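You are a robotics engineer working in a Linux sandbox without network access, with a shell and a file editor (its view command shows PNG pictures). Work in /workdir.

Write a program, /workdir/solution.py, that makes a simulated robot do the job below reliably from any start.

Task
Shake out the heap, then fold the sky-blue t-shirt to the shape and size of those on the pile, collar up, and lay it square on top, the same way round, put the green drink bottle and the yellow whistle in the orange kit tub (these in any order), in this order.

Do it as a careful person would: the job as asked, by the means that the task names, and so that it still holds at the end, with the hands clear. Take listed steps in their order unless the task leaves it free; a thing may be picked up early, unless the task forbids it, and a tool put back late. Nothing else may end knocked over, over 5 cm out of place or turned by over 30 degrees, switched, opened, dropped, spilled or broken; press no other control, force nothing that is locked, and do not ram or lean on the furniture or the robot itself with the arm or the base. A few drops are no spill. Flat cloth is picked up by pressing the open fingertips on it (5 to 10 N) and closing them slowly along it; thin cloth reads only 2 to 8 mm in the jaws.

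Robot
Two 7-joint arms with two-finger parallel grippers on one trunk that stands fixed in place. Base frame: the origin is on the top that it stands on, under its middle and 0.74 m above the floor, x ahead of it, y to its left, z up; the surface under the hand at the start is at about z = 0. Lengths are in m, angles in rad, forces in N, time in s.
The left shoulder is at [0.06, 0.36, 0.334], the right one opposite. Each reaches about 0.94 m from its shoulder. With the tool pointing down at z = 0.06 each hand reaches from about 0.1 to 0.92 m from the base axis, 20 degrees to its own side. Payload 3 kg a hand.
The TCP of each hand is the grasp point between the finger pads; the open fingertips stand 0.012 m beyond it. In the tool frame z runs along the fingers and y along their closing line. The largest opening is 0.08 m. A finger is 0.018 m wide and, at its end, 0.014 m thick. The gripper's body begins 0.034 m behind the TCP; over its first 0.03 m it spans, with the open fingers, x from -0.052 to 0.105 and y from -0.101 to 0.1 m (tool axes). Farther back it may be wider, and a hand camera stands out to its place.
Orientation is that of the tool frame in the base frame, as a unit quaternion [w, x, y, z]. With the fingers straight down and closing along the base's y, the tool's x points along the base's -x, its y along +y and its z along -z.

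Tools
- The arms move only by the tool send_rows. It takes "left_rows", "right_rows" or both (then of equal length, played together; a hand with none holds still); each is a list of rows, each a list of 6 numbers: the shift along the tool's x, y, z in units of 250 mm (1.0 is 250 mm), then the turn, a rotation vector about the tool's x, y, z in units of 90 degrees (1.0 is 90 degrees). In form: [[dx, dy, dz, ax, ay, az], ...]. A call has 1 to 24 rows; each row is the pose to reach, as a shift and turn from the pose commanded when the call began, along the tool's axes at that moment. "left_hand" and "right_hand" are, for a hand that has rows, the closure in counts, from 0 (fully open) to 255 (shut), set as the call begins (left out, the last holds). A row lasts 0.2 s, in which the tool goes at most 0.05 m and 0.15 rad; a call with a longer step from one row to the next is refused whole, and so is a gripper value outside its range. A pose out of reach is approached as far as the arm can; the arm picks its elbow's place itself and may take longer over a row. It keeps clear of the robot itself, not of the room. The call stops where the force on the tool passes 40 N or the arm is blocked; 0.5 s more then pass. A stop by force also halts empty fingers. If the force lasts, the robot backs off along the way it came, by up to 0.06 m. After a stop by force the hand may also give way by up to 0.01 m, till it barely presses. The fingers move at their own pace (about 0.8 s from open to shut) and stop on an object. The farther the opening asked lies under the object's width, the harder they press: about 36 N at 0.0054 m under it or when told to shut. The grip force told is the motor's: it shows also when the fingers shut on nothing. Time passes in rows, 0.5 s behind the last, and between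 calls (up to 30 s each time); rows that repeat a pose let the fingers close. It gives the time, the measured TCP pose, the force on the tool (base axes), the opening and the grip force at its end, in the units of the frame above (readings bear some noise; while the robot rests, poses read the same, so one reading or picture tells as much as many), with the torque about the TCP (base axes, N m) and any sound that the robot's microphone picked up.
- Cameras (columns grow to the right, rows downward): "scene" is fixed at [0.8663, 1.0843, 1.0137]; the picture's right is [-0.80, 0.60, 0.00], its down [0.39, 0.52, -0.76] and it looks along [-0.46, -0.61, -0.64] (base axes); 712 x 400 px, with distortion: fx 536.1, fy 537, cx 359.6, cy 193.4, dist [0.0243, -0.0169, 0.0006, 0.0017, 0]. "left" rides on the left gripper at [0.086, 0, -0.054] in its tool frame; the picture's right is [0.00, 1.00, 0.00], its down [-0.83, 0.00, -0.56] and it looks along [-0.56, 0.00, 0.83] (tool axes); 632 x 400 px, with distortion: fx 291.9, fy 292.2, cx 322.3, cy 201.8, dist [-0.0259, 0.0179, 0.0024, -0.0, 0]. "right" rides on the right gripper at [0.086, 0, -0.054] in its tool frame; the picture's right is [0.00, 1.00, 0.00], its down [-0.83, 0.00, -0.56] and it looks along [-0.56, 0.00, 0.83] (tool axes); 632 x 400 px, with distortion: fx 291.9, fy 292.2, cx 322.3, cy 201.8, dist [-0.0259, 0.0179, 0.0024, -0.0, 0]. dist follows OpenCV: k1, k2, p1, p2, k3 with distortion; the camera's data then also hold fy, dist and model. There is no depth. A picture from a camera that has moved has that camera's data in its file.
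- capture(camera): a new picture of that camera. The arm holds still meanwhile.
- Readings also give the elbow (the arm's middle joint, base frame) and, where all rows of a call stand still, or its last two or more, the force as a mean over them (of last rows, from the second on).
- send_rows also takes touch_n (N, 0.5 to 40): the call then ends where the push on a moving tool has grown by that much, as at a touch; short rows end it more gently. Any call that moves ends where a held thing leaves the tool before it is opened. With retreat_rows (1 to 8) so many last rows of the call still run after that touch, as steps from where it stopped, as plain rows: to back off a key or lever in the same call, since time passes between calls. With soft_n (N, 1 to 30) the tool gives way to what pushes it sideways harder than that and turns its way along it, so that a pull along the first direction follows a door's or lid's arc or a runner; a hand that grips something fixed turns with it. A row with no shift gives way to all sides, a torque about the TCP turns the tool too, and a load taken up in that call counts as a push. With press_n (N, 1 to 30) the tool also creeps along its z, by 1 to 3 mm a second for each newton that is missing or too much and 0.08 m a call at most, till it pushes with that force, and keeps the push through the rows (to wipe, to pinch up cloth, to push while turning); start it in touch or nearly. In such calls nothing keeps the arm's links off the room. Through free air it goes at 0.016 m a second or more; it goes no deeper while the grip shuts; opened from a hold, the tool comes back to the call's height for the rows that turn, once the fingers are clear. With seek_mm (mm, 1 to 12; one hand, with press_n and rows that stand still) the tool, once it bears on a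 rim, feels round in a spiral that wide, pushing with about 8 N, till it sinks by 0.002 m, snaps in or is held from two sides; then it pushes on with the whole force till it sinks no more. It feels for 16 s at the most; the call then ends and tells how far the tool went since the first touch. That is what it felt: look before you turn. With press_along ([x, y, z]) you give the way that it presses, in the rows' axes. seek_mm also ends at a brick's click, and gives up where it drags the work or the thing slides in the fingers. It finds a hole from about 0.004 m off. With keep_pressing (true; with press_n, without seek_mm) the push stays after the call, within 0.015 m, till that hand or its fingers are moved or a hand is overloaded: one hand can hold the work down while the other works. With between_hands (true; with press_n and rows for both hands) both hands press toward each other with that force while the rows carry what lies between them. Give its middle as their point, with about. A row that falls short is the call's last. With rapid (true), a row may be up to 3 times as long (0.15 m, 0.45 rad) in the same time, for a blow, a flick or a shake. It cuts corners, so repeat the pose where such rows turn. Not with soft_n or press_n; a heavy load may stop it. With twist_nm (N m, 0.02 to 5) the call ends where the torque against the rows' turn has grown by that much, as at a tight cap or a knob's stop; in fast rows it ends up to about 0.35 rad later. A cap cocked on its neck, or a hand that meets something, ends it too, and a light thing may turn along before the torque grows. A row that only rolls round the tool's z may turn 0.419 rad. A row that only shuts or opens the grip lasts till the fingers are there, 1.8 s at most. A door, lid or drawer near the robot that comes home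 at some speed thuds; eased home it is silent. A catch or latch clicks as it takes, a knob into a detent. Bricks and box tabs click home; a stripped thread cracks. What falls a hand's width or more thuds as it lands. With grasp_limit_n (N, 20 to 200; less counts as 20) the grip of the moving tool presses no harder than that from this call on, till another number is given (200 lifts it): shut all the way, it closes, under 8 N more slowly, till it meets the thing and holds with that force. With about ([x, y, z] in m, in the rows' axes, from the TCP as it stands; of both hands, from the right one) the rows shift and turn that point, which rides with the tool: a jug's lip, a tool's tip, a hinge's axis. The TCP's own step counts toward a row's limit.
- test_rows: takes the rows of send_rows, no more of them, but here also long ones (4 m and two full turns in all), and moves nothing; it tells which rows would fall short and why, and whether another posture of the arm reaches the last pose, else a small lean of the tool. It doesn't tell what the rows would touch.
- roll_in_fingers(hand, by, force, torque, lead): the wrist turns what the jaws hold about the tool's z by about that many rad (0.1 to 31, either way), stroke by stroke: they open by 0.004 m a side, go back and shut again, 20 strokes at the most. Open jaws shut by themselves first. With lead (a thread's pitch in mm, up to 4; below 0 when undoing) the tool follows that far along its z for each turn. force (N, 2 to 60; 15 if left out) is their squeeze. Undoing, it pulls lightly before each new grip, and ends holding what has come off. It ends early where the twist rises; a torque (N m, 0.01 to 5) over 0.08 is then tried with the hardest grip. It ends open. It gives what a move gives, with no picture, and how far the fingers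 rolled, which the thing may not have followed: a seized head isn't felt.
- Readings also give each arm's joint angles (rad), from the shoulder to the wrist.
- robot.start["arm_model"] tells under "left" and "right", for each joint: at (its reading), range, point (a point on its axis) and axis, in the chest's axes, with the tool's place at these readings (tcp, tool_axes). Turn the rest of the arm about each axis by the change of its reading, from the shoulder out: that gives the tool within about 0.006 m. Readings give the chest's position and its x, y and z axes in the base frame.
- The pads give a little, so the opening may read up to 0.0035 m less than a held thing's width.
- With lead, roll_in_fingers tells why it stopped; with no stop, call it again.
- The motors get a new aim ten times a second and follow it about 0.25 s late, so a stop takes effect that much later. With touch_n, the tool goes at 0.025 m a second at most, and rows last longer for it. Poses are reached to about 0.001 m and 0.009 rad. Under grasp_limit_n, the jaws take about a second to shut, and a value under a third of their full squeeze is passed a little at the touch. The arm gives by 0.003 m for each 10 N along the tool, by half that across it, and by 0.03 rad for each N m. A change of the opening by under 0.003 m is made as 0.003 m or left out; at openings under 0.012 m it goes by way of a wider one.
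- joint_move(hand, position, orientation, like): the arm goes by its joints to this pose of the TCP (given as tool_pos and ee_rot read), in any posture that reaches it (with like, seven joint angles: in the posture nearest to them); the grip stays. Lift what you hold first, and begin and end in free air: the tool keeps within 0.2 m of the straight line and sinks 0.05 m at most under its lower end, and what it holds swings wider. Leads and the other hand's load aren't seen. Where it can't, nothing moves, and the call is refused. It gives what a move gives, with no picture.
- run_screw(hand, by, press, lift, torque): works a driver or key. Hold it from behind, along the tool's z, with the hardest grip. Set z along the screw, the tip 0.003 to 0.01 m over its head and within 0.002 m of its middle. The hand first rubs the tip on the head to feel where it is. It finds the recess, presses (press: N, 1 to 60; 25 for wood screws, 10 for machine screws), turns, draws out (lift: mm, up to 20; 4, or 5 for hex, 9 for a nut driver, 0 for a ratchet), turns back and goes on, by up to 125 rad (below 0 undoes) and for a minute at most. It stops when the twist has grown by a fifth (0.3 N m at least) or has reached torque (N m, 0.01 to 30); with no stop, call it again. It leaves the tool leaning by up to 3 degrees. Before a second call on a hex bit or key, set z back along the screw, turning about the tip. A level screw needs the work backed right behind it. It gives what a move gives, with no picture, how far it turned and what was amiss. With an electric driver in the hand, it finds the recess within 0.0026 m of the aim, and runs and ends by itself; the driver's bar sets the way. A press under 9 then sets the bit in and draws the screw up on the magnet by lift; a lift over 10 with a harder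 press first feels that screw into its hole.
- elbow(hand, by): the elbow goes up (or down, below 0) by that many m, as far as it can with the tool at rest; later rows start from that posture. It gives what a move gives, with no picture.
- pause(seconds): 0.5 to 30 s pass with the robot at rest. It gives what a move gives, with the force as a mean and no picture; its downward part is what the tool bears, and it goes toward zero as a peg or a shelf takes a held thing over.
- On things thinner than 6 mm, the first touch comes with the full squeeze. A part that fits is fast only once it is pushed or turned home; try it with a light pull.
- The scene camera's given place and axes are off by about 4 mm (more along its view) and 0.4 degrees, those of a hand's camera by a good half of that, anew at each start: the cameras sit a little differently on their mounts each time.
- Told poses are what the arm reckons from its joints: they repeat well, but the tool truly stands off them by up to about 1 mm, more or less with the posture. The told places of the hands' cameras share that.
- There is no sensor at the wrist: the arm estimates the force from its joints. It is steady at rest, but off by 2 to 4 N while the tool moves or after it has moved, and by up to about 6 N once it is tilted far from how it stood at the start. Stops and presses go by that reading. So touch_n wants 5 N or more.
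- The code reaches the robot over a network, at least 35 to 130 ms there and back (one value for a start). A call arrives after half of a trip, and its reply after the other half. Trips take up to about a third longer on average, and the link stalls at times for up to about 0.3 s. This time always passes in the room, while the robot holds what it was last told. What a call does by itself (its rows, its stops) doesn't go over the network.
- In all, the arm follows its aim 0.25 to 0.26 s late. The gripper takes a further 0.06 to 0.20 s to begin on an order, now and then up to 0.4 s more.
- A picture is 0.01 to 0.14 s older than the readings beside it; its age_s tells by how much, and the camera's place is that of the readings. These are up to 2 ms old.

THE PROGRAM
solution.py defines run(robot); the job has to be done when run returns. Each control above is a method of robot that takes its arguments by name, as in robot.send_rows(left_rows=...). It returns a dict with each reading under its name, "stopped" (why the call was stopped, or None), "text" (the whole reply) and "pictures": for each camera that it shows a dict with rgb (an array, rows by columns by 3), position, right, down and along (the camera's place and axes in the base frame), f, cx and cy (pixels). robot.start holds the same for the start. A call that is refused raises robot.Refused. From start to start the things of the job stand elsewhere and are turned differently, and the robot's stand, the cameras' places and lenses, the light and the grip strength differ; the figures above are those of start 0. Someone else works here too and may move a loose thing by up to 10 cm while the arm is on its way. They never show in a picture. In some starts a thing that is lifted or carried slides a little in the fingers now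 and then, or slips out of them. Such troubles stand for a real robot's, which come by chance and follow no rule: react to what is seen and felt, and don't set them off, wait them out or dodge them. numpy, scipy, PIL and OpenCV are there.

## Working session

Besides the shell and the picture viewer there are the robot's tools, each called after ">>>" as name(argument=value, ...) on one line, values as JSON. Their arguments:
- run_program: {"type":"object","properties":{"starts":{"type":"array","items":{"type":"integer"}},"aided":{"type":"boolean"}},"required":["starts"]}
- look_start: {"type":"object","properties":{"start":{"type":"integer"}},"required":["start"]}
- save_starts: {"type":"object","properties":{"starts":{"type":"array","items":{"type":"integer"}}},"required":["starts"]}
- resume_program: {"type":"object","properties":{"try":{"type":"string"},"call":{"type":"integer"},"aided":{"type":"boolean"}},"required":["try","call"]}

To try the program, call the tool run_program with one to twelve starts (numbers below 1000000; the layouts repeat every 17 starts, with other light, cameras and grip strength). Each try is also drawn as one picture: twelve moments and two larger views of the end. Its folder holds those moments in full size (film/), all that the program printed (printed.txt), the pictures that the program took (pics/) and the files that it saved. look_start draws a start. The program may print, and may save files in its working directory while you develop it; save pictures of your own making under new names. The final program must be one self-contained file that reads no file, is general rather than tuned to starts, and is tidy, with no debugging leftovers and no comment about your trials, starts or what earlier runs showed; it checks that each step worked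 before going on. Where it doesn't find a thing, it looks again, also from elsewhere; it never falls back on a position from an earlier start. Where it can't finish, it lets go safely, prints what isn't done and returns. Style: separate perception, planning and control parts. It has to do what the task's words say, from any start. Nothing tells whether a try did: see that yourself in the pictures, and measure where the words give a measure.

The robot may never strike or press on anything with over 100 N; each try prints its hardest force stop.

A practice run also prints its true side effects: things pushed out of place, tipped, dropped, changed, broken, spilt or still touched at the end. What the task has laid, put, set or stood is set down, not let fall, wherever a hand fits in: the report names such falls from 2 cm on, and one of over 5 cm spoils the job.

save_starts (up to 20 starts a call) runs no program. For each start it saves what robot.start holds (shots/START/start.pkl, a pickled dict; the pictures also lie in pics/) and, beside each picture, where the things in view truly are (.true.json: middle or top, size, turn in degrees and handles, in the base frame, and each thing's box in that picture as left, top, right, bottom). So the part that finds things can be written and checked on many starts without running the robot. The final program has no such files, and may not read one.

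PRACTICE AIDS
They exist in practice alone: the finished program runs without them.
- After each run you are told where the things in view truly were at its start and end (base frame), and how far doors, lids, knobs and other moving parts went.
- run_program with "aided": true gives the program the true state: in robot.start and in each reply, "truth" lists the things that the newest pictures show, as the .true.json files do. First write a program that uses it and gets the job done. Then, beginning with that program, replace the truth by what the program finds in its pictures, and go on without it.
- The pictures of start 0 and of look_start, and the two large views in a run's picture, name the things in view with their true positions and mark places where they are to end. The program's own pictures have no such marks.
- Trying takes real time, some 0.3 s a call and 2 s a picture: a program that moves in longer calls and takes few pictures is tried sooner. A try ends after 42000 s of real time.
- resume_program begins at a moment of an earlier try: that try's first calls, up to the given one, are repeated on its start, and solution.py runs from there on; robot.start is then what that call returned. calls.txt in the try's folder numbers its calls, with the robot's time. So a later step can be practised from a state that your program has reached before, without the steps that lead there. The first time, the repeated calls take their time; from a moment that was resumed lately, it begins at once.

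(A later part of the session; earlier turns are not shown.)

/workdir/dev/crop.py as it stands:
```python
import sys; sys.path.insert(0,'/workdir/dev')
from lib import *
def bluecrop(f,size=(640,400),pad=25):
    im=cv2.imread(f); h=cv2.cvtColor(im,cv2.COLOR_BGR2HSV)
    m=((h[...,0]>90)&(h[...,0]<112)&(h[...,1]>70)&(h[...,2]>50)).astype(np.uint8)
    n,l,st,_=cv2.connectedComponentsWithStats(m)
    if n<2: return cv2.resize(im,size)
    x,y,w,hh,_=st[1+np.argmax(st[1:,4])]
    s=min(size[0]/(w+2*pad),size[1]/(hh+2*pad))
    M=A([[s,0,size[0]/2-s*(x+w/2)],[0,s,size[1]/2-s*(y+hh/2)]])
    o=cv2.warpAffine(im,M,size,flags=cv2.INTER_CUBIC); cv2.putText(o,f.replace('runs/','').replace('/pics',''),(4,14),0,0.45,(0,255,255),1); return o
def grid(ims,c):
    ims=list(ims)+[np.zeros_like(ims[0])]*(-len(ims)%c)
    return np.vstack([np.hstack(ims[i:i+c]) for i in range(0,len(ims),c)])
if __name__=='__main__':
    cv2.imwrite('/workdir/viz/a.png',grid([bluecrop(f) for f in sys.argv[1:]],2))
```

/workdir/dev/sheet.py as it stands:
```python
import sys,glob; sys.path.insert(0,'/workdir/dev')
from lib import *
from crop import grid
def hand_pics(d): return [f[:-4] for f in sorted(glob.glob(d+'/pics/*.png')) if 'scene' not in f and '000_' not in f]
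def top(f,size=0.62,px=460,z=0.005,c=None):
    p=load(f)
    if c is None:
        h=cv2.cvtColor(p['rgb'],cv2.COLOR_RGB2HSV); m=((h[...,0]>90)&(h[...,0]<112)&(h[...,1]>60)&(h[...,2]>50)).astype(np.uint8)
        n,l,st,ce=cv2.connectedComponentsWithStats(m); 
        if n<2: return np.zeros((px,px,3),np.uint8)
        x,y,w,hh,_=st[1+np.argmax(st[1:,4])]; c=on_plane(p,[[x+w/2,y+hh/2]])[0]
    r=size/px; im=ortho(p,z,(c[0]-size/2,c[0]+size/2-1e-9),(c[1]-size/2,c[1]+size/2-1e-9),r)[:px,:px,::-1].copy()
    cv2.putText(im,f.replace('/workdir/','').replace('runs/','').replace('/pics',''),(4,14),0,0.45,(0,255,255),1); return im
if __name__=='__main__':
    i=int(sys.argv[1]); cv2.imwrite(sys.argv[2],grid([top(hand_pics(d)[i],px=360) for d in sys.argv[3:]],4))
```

>>> run_program(starts=[1000,1001,1002,1003,1004,1005,1006,1007,1008,1009,1010,1011])

```text
start 1000: the program ran to its end; ended at 541 s after 277 calls; force stops 0; side effects: none; picture: runs/020_start1000/film.png
truly, at the start (base frame, m): sky-blue t-shirt middle [0.513, 0.064, 0.032], its own corners (two of the hem, then the upper outer ends) [[0.434, 0.06, 0.001], [0.506, 0.069, 0.001], [0.562, -0.034, 0.001], [0.458, 0.141, 0.001]], the middle of its top edge [0.597, 0.042, 0.005], 20% lying open; green drink bottle middle [0.457, 0.246, 0.07], turned -156.0 degrees; tub top [0.572, 0.409, 0.012], turned 93.0 degrees; yellow whistle middle [0.396, 0.474, 0.012], turned 140.0 degrees; orange kit tub middle [0.572, 0.409, 0.033], turned 93.0 degrees; football kit board middle [0.529, 0.407, 0.004], turned 93.0 degrees
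truly, at the end (base frame, m): sky-blue t-shirt middle [0.585, -0.347, 0.063], its own corners (two of the hem, then the upper outer ends) [[0.508, -0.379, 0.063], [0.498, -0.353, 0.061], [0.518, -0.285, 0.061], [0.552, -0.36, 0.062]], the middle of its top edge [0.485, -0.374, 0.051], 26% lying open; green drink bottle middle [0.578, 0.377, 0.082], turned -153.0 degrees; tub top [0.572, 0.409, 0.012], turned 93.0 degrees; yellow whistle middle [0.552, 0.445, 0.024], turned -87.0 degrees
Starting on the shirt again, as a part of it sticks out

start 1001: the program ran to its end; ended at 293 s after 141 calls; force stops 0; side effects: none; picture: runs/020_start1001/film.png
truly, at the start (base frame, m): sky-blue t-shirt middle [0.308, 0.635, 0.032], its own corners (two of the hem, then the upper outer ends) [[0.312, 0.556, 0.001], [0.304, 0.628, 0.001], [0.407, 0.684, 0.001], [0.231, 0.58, 0.001]], the middle of its top edge [0.331, 0.719, 0.005], 21% lying open; green drink bottle middle [0.205, -0.109, 0.078], turned -85.0 degrees; yellow whistle middle [0.217, -0.243, 0.018], turned -50.0 degrees
truly, at the end (base frame, m): sky-blue t-shirt middle [0.047, 0.575, 0.063], its own corners (two of the hem, then the upper outer ends) [[0.118, 0.609, 0.059], [0.115, 0.547, 0.062], [0.107, 0.524, 0.063], [0.09, 0.646, 0.065]], the middle of its top edge [0.162, 0.574, 0.051], 27% lying open; green drink bottle middle [0.356, -0.516, 0.07], turned -175.0 degrees; yellow whistle middle [0.217, -0.243, 0.018], turned -50.0 degrees
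Not done, since the hands cannot get to where they are needed: the pile may be out of its place; the bottle and the whistle are not both in the tub

start 1002: the program ran to its end; ended at 255 s after 135 calls; force stops 0; side effects: none; picture: runs/020_start1002/film.png
truly, at the start (base frame, m): sky-blue t-shirt middle [0.507, -0.054, 0.032], its own corners (two of the hem, then the upper outer ends) [[0.586, -0.05, 0.001], [0.514, -0.059, 0.001], [0.458, 0.044, 0.001], [0.562, -0.131, 0.001]], the middle of its top edge [0.423, -0.032, 0.005], 21% lying open; green drink bottle middle [0.461, 0.264, 0.078], turned 90.0 degrees; tub top [0.579, 0.314, 0.012], turned 90.0 degrees; yellow whistle middle [0.481, 0.358, 0.018], turned -77.0 degrees; orange kit tub middle [0.579, 0.314, 0.033], turned 90.0 degrees; football kit board middle [0.536, 0.314, 0.004], turned 90.0 degrees; folded white t-shirt middle [0.504, -0.392, 0.039], turned 78.0 degrees
truly, at the end (base frame, m): sky-blue t-shirt middle [0.509, -0.387, 0.065], its own corners (two of the hem, then the upper outer ends) [[0.452, -0.402, 0.056], [0.452, -0.362, 0.06], [0.473, -0.344, 0.069], [0.446, -0.409, 0.058]], the middle of its top edge [0.395, -0.355, 0.048], 28% lying open; green drink bottle middle [0.571, 0.339, 0.082], turned 75.0 degrees; yellow whistle middle [0.585, 0.268, 0.022], turned -42.0 degrees

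start 1003: the program ran to its end; ended at 637 s after 307 calls; force stops 0; side effects: none; picture: runs/020_start1003/film.png
truly, at the start (base frame, m): sky-blue t-shirt middle [0.371, 0.65, 0.032], its own corners (two of the hem, then the upper outer ends) [[0.368, 0.571, 0.001], [0.367, 0.643, 0.001], [0.474, 0.69, 0.001], [0.289, 0.602, 0.001]], the middle of its top edge [0.401, 0.731, 0.005], 21% lying open; green drink bottle middle [0.243, 0.091, 0.07], turned 150.0 degrees; yellow whistle middle [0.251, -0.194, 0.018], turned -34.0 degrees; folded white t-shirt middle [0.106, 0.566, 0.039], turned -89.0 degrees; folded blue t-shirt middle [0.104, 0.57, 0.018], turned -91.0 degrees; shirt board middle [0.103, 0.569, 0.004], turned -90.0 degrees
truly, at the end (base frame, m): sky-blue t-shirt middle [0.1, 0.569, 0.064], its own corners (two of the hem, then the upper outer ends) [[0.164, 0.603, 0.064], [0.174, 0.542, 0.06], [0.132, 0.534, 0.064], [0.119, 0.593, 0.071]], the middle of its top edge [0.214, 0.573, 0.051], 29% lying open; green drink bottle middle [0.367, -0.454, 0.07], turned 60.0 degrees; tub top [0.175, -0.069, 0.012], turned -92.0 degrees; yellow whistle middle [0.273, -0.194, 0.01], turned -67.0 degrees
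Starting on the shirt again, as an edge has slipped out of the fingers
Not done, since the whistle cannot be found: the bottle and the whistle are not both in the tub

start 1004: the program ran to its end; ended at 917 s after 428 calls; force stops 0; side effects: none; picture: runs/020_start1004/film.png
truly, at the start (base frame, m): sky-blue t-shirt middle [0.513, 0.064, 0.032], its own corners (two of the hem, then the upper outer ends) [[0.434, 0.06, 0.001], [0.506, 0.069, 0.001], [0.562, -0.034, 0.001], [0.458, 0.141, 0.001]], the middle of its top edge [0.597, 0.042, 0.005], 20% lying open; green drink bottle middle [0.471, 0.221, 0.027], turned -172.0 degrees; tub top [0.563, 0.415, 0.012], turned 94.0 degrees; yellow whistle middle [0.443, 0.469, 0.018], turned 155.0 degrees; orange kit tub middle [0.563, 0.415, 0.033], turned 94.0 degrees; football kit board middle [0.52, 0.412, 0.004], turned 94.0 degrees; folded white t-shirt middle [0.568, -0.31, 0.039], turned 102.0 degrees; folded blue t-shirt middle [0.569, -0.319, 0.018], turned 100.0 degrees; shirt board middle [0.572, -0.312, 0.004], turned 101.0 degrees
truly, at the end (base frame, m): sky-blue t-shirt middle [0.579, -0.302, 0.064], its own corners (two of the hem, then the upper outer ends) [[0.495, -0.337, 0.072], [0.51, -0.314, 0.059], [0.515, -0.264, 0.081], [0.599, -0.359, 0.068]], the middle of its top edge [0.479, -0.347, 0.058], 27% lying open; green drink bottle middle [0.567, 0.422, 0.039], turned -19.0 degrees; yellow whistle middle [0.542, 0.46, 0.021], turned 160.0 degrees
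Starting on the shirt again, as its front is not on top

start 1005: the program ran to its end; ended at 286 s after 162 calls; force stops 0; side effects: none; picture: runs/020_start1005/film.png
truly, at the start (base frame, m): sky-blue t-shirt middle [0.513, -0.086, 0.032], its own corners (two of the hem, then the upper outer ends) [[0.434, -0.09, 0.001], [0.506, -0.081, 0.001], [0.562, -0.184, 0.001], [0.458, -0.009, 0.001]], the middle of its top edge [0.597, -0.108, 0.005], 20% lying open; green drink bottle middle [0.466, 0.195, 0.078], turned 94.0 degrees; tub top [0.579, 0.254, 0.012], turned 94.0 degrees; yellow whistle middle [0.428, 0.3, 0.019], turned 99.0 degrees; orange kit tub middle [0.579, 0.254, 0.033], turned 94.0 degrees; football kit board middle [0.537, 0.251, 0.004], turned 94.0 degrees
truly, at the end (base frame, m): sky-blue t-shirt middle [0.466, -0.471, 0.063], its own corners (two of the hem, then the upper outer ends) [[0.384, -0.493, 0.065], [0.398, -0.482, 0.065], [0.425, -0.421, 0.061], [0.405, -0.461, 0.081]], the middle of its top edge [0.359, -0.484, 0.051], 26% lying open; green drink bottle middle [0.586, 0.283, 0.082], turned 96.0 degrees; tub top [0.579, 0.253, 0.012], turned 94.0 degrees; yellow whistle middle [0.563, 0.21, 0.022], turned -14.0 degrees

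start 1006: the program ran to its end; ended at 679 s after 321 calls; force stops 0; side effects: kt tee on the floor; picture: runs/020_start1006/film.png
truly, at the start (base frame, m): sky-blue t-shirt middle [0.507, -0.054, 0.032], its own corners (two of the hem, then the upper outer ends) [[0.586, -0.05, 0.001], [0.514, -0.059, 0.001], [0.458, 0.044, 0.001], [0.562, -0.131, 0.001]], the middle of its top edge [0.423, -0.032, 0.005], 21% lying open; green drink bottle middle [0.449, 0.261, 0.078], turned 91.0 degrees; tub top [0.565, 0.314, 0.012], turned 91.0 degrees; yellow whistle middle [0.44, 0.371, 0.018], turned -141.0 degrees; orange kit tub middle [0.565, 0.314, 0.033], turned 91.0 degrees; football kit board middle [0.522, 0.313, 0.004], turned 91.0 degrees; folded white t-shirt middle [0.548, -0.375, 0.039], turned 109.0 degrees; folded blue t-shirt middle [0.55, -0.381, 0.018], turned 106.0 degrees; shirt board middle [0.552, -0.377, 0.004], turned 108.0 degrees
truly, at the end (base frame, m): green drink bottle middle [0.26, 0.604, 0.07], turned 136.0 degrees; tub top [0.566, 0.314, 0.012], turned 91.0 degrees; yellow whistle middle [0.44, 0.371, 0.018], turned -141.0 degrees
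Starting on the shirt again, as it is not of the pile's size
Not done, since the shirt cannot be found: the shirt is not folded neatly on the pile; the bottle and the whistle are not both in the tub

start 1007: the program ran to its end; ended at 937 s after 421 calls; force stops 2, the hardest at 58 N; side effects: kt tub tipped; picture: runs/020_start1007/film.png
truly, at the start (base frame, m): sky-blue t-shirt middle [0.317, -0.488, 0.032], its own corners (two of the hem, then the upper outer ends) [[0.327, -0.409, 0.001], [0.321, -0.482, 0.001], [0.21, -0.517, 0.001], [0.403, -0.449, 0.001]], the middle of its top edge [0.278, -0.566, 0.005], 21% lying open; green drink bottle middle [0.478, 0.095, 0.027], turned -174.0 degrees; tub top [0.562, 0.299, 0.012], turned 93.0 degrees; yellow whistle middle [0.417, 0.376, 0.018], turned 144.0 degrees; folded white t-shirt middle [0.588, -0.439, 0.039], turned 96.0 degrees; orange kit tub middle [0.562, 0.299, 0.033], turned 93.0 degrees; football kit board middle [0.519, 0.297, 0.004], turned 93.0 degrees; folded blue t-shirt middle [0.588, -0.446, 0.018], turned 93.0 degrees; shirt board middle [0.591, -0.442, 0.004], turned 95.0 degrees
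truly, at the end (base frame, m): sky-blue t-shirt middle [0.601, -0.436, 0.064], its own corners (two of the hem, then the upper outer ends) [[0.526, -0.475, 0.065], [0.51, -0.412, 0.057], [0.551, -0.388, 0.065], [0.577, -0.415, 0.067]], the middle of its top edge [0.494, -0.454, 0.051], 26% lying open; green drink bottle middle [0.222, 0.66, 0.027], turned -45.0 degrees; yellow whistle middle [0.373, 0.377, 0.012], turned 0.0 degrees
Starting on the shirt again, as a part of it sticks out
Not done, since the tub cannot be found: the bottle and the whistle are not both in the tub

start 1008: the program ran to its end; ended at 246 s after 133 calls; force stops 0; side effects: none; picture: runs/020_start1008/film.png
truly, at the start (base frame, m): sky-blue t-shirt middle [0.507, -0.004, 0.032], its own corners (two of the hem, then the upper outer ends) [[0.586, 0.0, 0.001], [0.514, -0.009, 0.001], [0.458, 0.094, 0.001], [0.562, -0.081, 0.001]], the middle of its top edge [0.423, 0.018, 0.005], 21% lying open; green drink bottle middle [0.451, 0.321, 0.078], turned 89.0 degrees; tub top [0.57, 0.369, 0.012], turned 89.0 degrees; yellow whistle middle [0.457, 0.42, 0.018], turned 70.0 degrees; orange kit tub middle [0.57, 0.369, 0.033], turned 89.0 degrees; football kit board middle [0.527, 0.37, 0.004], turned 89.0 degrees; folded white t-shirt middle [0.549, -0.357, 0.039], turned 84.0 degrees; folded blue t-shirt middle [0.55, -0.355, 0.018], turned 81.0 degrees
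truly, at the end (base frame, m): sky-blue t-shirt middle [0.56, -0.352, 0.064], its own corners (two of the hem, then the upper outer ends) [[0.483, -0.367, 0.059], [0.487, -0.32, 0.065], [0.546, -0.319, 0.064], [0.538, -0.394, 0.067]], the middle of its top edge [0.45, -0.337, 0.051], 26% lying open; green drink bottle middle [0.574, 0.34, 0.082], turned 74.0 degrees; tub top [0.568, 0.369, 0.012], turned 90.0 degrees; yellow whistle middle [0.556, 0.409, 0.022], turned 163.0 degrees

start 1009: the program ran to its end; ended at 298 s after 149 calls; force stops 0; side effects: none; picture: runs/020_start1009/film.png
truly, at the start (base frame, m): sky-blue t-shirt middle [0.513, -0.036, 0.032], its own corners (two of the hem, then the upper outer ends) [[0.434, -0.04, 0.001], [0.506, -0.031, 0.001], [0.562, -0.134, 0.001], [0.458, 0.041, 0.001]], the middle of its top edge [0.597, -0.058, 0.005], 20% lying open; green drink bottle middle [0.457, 0.23, 0.078], turned 70.0 degrees; tub top [0.577, 0.31, 0.012], turned 90.0 degrees; yellow whistle middle [0.454, 0.343, 0.018], turned -1.0 degrees; orange kit tub middle [0.577, 0.31, 0.033], turned 90.0 degrees; football kit board middle [0.534, 0.31, 0.004], turned 90.0 degrees
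truly, at the end (base frame, m): sky-blue t-shirt middle [0.554, -0.453, 0.063], its own corners (two of the hem, then the upper outer ends) [[0.489, -0.501, 0.071], [0.462, -0.435, 0.06], [0.511, -0.37, 0.068], [0.497, -0.477, 0.064]], the middle of its top edge [0.445, -0.473, 0.051], 28% lying open; green drink bottle middle [0.574, 0.339, 0.082], turned 53.0 degrees; tub top [0.571, 0.309, 0.012], turned 89.0 degrees; yellow whistle middle [0.548, 0.264, 0.022], turned -16.0 degrees

start 1010: the program ran to its end; ended at 244 s after 132 calls; force stops 0; side effects: none; picture: runs/020_start1010/film.png
truly, at the start (base frame, m): sky-blue t-shirt middle [0.513, 0.064, 0.032], its own corners (two of the hem, then the upper outer ends) [[0.434, 0.06, 0.001], [0.506, 0.069, 0.001], [0.562, -0.034, 0.001], [0.458, 0.141, 0.001]], the middle of its top edge [0.597, 0.042, 0.005], 20% lying open; green drink bottle middle [0.445, 0.36, 0.078], turned 90.0 degrees; tub top [0.563, 0.41, 0.012], turned 90.0 degrees; yellow whistle middle [0.419, 0.475, 0.018], turned -154.0 degrees; orange kit tub middle [0.563, 0.41, 0.033], turned 90.0 degrees; football kit board middle [0.52, 0.41, 0.004], turned 90.0 degrees
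truly, at the end (base frame, m): sky-blue t-shirt middle [0.492, -0.328, 0.064], its own corners (two of the hem, then the upper outer ends) [[0.413, -0.361, 0.063], [0.436, -0.315, 0.062], [0.452, -0.27, 0.062], [0.477, -0.381, 0.067]], the middle of its top edge [0.372, -0.349, 0.049], 29% lying open; green drink bottle middle [0.56, 0.438, 0.082], turned 90.0 degrees; tub top [0.558, 0.409, 0.012], turned 89.0 degrees; yellow whistle middle [0.534, 0.37, 0.022], turned -18.0 degrees

start 1011: the program ran to its end; ended at 1001 s after 450 calls; force stops 1, the hardest at 59 N; side effects: none; picture: runs/020_start1011/film.png
truly, at the start (base frame, m): sky-blue t-shirt middle [0.513, -0.036, 0.032], its own corners (two of the hem, then the upper outer ends) [[0.434, -0.04, 0.001], [0.506, -0.031, 0.001], [0.562, -0.134, 0.001], [0.458, 0.041, 0.001]], the middle of its top edge [0.597, -0.058, 0.005], 20% lying open; green drink bottle middle [0.459, 0.25, 0.078], turned 92.0 degrees; tub top [0.576, 0.303, 0.012], turned 92.0 degrees; yellow whistle middle [0.463, 0.358, 0.018], turned -178.0 degrees; orange kit tub middle [0.576, 0.303, 0.033], turned 92.0 degrees; football kit board middle [0.533, 0.302, 0.004], turned 92.0 degrees
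truly, at the end (base frame, m): sky-blue t-shirt middle [0.377, -0.428, 0.051], its own corners (two of the hem, then the upper outer ends) [[0.395, -0.441, 0.062], [0.391, -0.383, 0.058], [0.348, -0.393, 0.051], [0.344, -0.462, 0.05]], the middle of its top edge [0.289, -0.418, 0.01], 24% lying open; green drink bottle middle [0.424, 0.65, 0.07], turned 137.0 degrees; tub top [0.576, 0.303, 0.012], turned 92.0 degrees; yellow whistle middle [0.463, 0.358, 0.018], turned -178.0 degrees
Starting on the shirt again, as a part of it sticks out
Starting on the shirt again, as a part of it sticks out
Not done, since the pile's board cannot be pushed back: the shirt is not folded neatly on the pile; the pile may be out of its place; the bottle and the whistle are not both in the tub
```

```bash
cd /workdir; ls runs/020_start1001 runs/020_start1001/pics | head -60 | tr '\n' ' '; head -c 1500 runs/020_start1001/calls.txt; cat dev/seq.py; cat dev/stacked.py
```

```text
runs/020_start1001: calls.txt film film.png pics printed.txt solution.py  runs/020_start1001/pics: 000_left.json 000_left.png 000_right.json 000_right.png 000_scene.json 000_scene.png 002_left.json 002_left.png 003_right.json 003_right.png 005_right.json 005_right.png 008_right.json 008_right.png 012_right.json 012_right.png 024_left.json 024_left.png 025_right.json 025_right.png 027_left.json 027_left.png 030_left.json 030_left.png 042_left.json 042_left.png 051_left.json 051_left.png 065_left.json 065_left.png 076_left.json 076_left.png 086_left.json 086_left.png 095_left.json 095_left.png 111_left.json 111_left.png 119_left.json 119_left.png 126_left.json 126_left.png 128_left.json 128_left.png 139_left.json 139_left.png 146_left.json 146_left.png 157_left.json 157_left.png 1 2.0 s send_rows
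2 2.1 s capture
3 2.2 s capture
4 3.8 s send_rows
5 3.9 s capture
6 5.4 s send_rows
7 5.5 s capture
8 7.6 s send_rows
9 7.7 s test_rows
10 9.7 s send_rows
11 9.8 s capture
12 10.8 s send_rows
13 12.6 s send_rows
14 14.4 s send_rows
15 18.2 s send_rows
16 21.9 s send_rows
17 23.1 s send_rows
18 24.1 s send_rows
19 26.1 s send_rows
20 26.2 s capture
21 26.3 s capture
22 28.5 s send_rows
23 28.6 s capture
24 32.2 s send_rows
25 32.3 s capture
26 34.7 s send_rows
27 37.1 s send_rows
28 43.3 s send_rows
29 48.7 s send_rows
30 49.7 s send_rows
31 51.1 s send_rows
32 52.1 s send_rows
33 53.9 s send_rows
34 54.0 s capture
35 57.8 s send_rows
36 59.4 s send_rows
37 60.4 s send_rows
38 61.6 s send_rows
39 64.4 s send_rows
40 64.5 s capture
41 68.1 s send_rows
42 71.9 s send_rows
43 78.1 s send_rows
44 80.8 s send_rows
45 83.0 s send_rows
46 87.0 s send_rows
47 88.4 s send_rows
48 89.4 s send_rows
49 91.9 s send_rows
50 92.0 s capture
51 95.5 s send_rows
52 97.9 s send_rows
53 100.0 s send_rows
54 102.6 s send_rows
55 107.9 s send_rows
56 109.6 s send_rows
57 113.0 s send_rows
58 113.1 s capture
59 116.3 s send_rows
60 118.7 s send_rows
61 119.5 s send_rows
62 121.1 s send_rows
63 123.3 s send_rows
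64 125.1 s send_rows
65 128.5 s send_rows
66 128.6 s capture
67 131.5 s send_rows
68 133.8 s send_rows
69 135.5 s send_rows
70 137.7 s send_rows
71 139.4 s send_rows
72 142.8 s send_rows
73 142.9 s capture
74 145.8 s send_rows
75 147.4 s send_rows
76 148.4 s send_rows
77 149"""One row of top views for each run: every picture after the pile was found."""
import sys,glob,re; sys.path.insert(0,'/workdir/dev')
from sheet import *
def shirt_pics(d):
    caps=[l for l in open(d+'/log.txt') if re.match(r'\[\d+\] capture',l)]
    return [f for f,l in zip(hand_pics(d),caps) if 'shirt' in l.split()[-1]]
if __name__=='__main__':
    n=int(sys.argv[2]); px=1560//n; rows=[]
    for d in sys.argv[3:]:
        ims=[top(f,px=px) for f in shirt_pics(d)[1:n+1]]
        rows+=ims+[np.zeros((px,px,3),np.uint8)]*(n-len(ims))
    cv2.imwrite(sys.argv[1],grid(rows,n))
"""The pictures on which the stack was judged: python3 stacked.py RUN..."""
import sys; sys.path.insert(0,'/workdir/dev')
from folds import *
ims=[]
for d in sorted(sum((glob.glob(f'/workdir/runs/{r}_start*') for r in sys.argv[1:]),[])):
    for c in caps(d):
        if 'STACKED' in c[3]: ims.append(top(c[0].name,0.36,390))
while len(ims)%4: ims.append(ims[0]*0)
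cv2.imwrite('/workdir/viz/a.png',grid(ims,4))
```

View /workdir/runs/020_start1001/film.png

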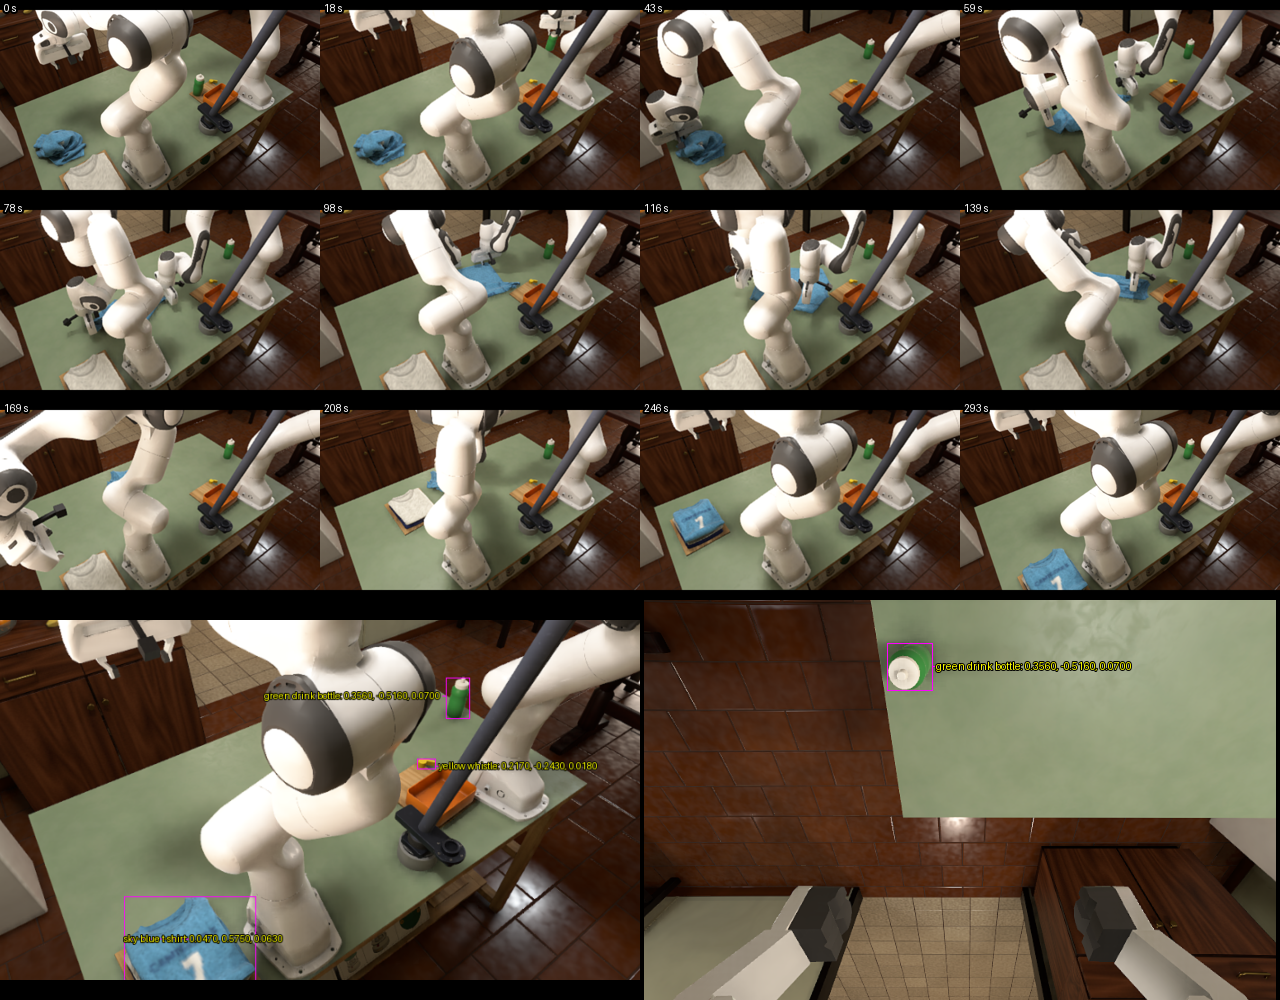

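```bash
cd /workdir; cat dev/sheet.py; tail -n 14 runs/020_start1001/calls.txt | tr '\n' ';'; ls runs/020_start1001/film; cat runs/020_start1001/pics/157_left.json | head -c 900; for d in runs/020_start*; do echo $d $(ls $d/pics/*.png | wc -l) $(stat -c %y $d/calls.txt | cut -c12-19); done
```

```text
import sys,glob; sys.path.insert(0,'/workdir/dev')
from lib import *
from crop import grid
def hand_pics(d): return [f[:-4] for f in sorted(glob.glob(d+'/pics/*.png')) if 'scene' not in f and '000_' not in f]
def top(f,size=0.62,px=460,z=0.005,c=None):
    p=load(f)
    if c is None:
        h=cv2.cvtColor(p['rgb'],cv2.COLOR_RGB2HSV); m=((h[...,0]>90)&(h[...,0]<112)&(h[...,1]>60)&(h[...,2]>50)).astype(np.uint8)
        n,l,st,ce=cv2.connectedComponentsWithStats(m); 
        if n<2: return np.zeros((px,px,3),np.uint8)
        x,y,w,hh,_=st[1+np.argmax(st[1:,4])]; c=on_plane(p,[[x+w/2,y+hh/2]])[0]
    r=size/px; im=ortho(p,z,(c[0]-size/2,c[0]+size/2-1e-9),(c[1]-size/2,c[1]+size/2-1e-9),r)[:px,:px,::-1].copy()
    cv2.putText(im,f.replace('/workdir/','').replace('runs/','').replace('/pics',''),(4,14),0,0.45,(0,255,255),1); return im
if __name__=='__main__':
    i=int(sys.argv[1]); cv2.imwrite(sys.argv[2],grid([top(hand_pics(d)[i],px=360) for d in sys.argv[3:]],4))
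126 272.4 s send_rows;127 273.2 s send_rows;128 274.0 s send_rows;129 278.2 s joint_move;130 279.0 s send_rows;131 281.4 s joint_move;132 283.9 s send_rows;133 284.6 s send_rows;134 286.9 s joint_move;135 287.8 s send_rows;136 288.5 s joint_move;137 290.1 s send_rows;138 291.1 s send_rows;139 292.5 s send_rows;00_0s.png
01_18s.png
02_43s.png
03_59s.png
04_78s.png
05_98s.png
06_116s.png
07_139s.png
08_169s.png
09_208s.png
10_246s.png
11_293s.png
{"position": [0.0529, 0.5744, 0.4506], "right": [-0.9994, -0.0349, 0.0022], "down": [-0.0343, 0.9905, 0.1335], "along": [-0.0068, 0.1334, -0.9911], "f": 291.9, "cx": 322.3, "cy": 201.8, "fy": 292.2, "dist": [-0.0259, 0.0179, 0.0024, -0.0, 0], "model": "radial", "age_s": 0.054}runs/020_start1000 64 00:00:00
runs/020_start1001 25 00:00:00
runs/020_start1002 33 00:00:00
runs/020_start1003 54 00:00:00
runs/020_start1004 76 00:00:00
runs/020_start1005 38 00:00:00
runs/020_start1006 57 00:00:00
runs/020_start1007 76 00:00:00
runs/020_start1008 33 00:00:00
runs/020_start1009 34 00:00:00
runs/020_start1010 32 00:00:00
runs/020_start1011 66 00:00:00
```

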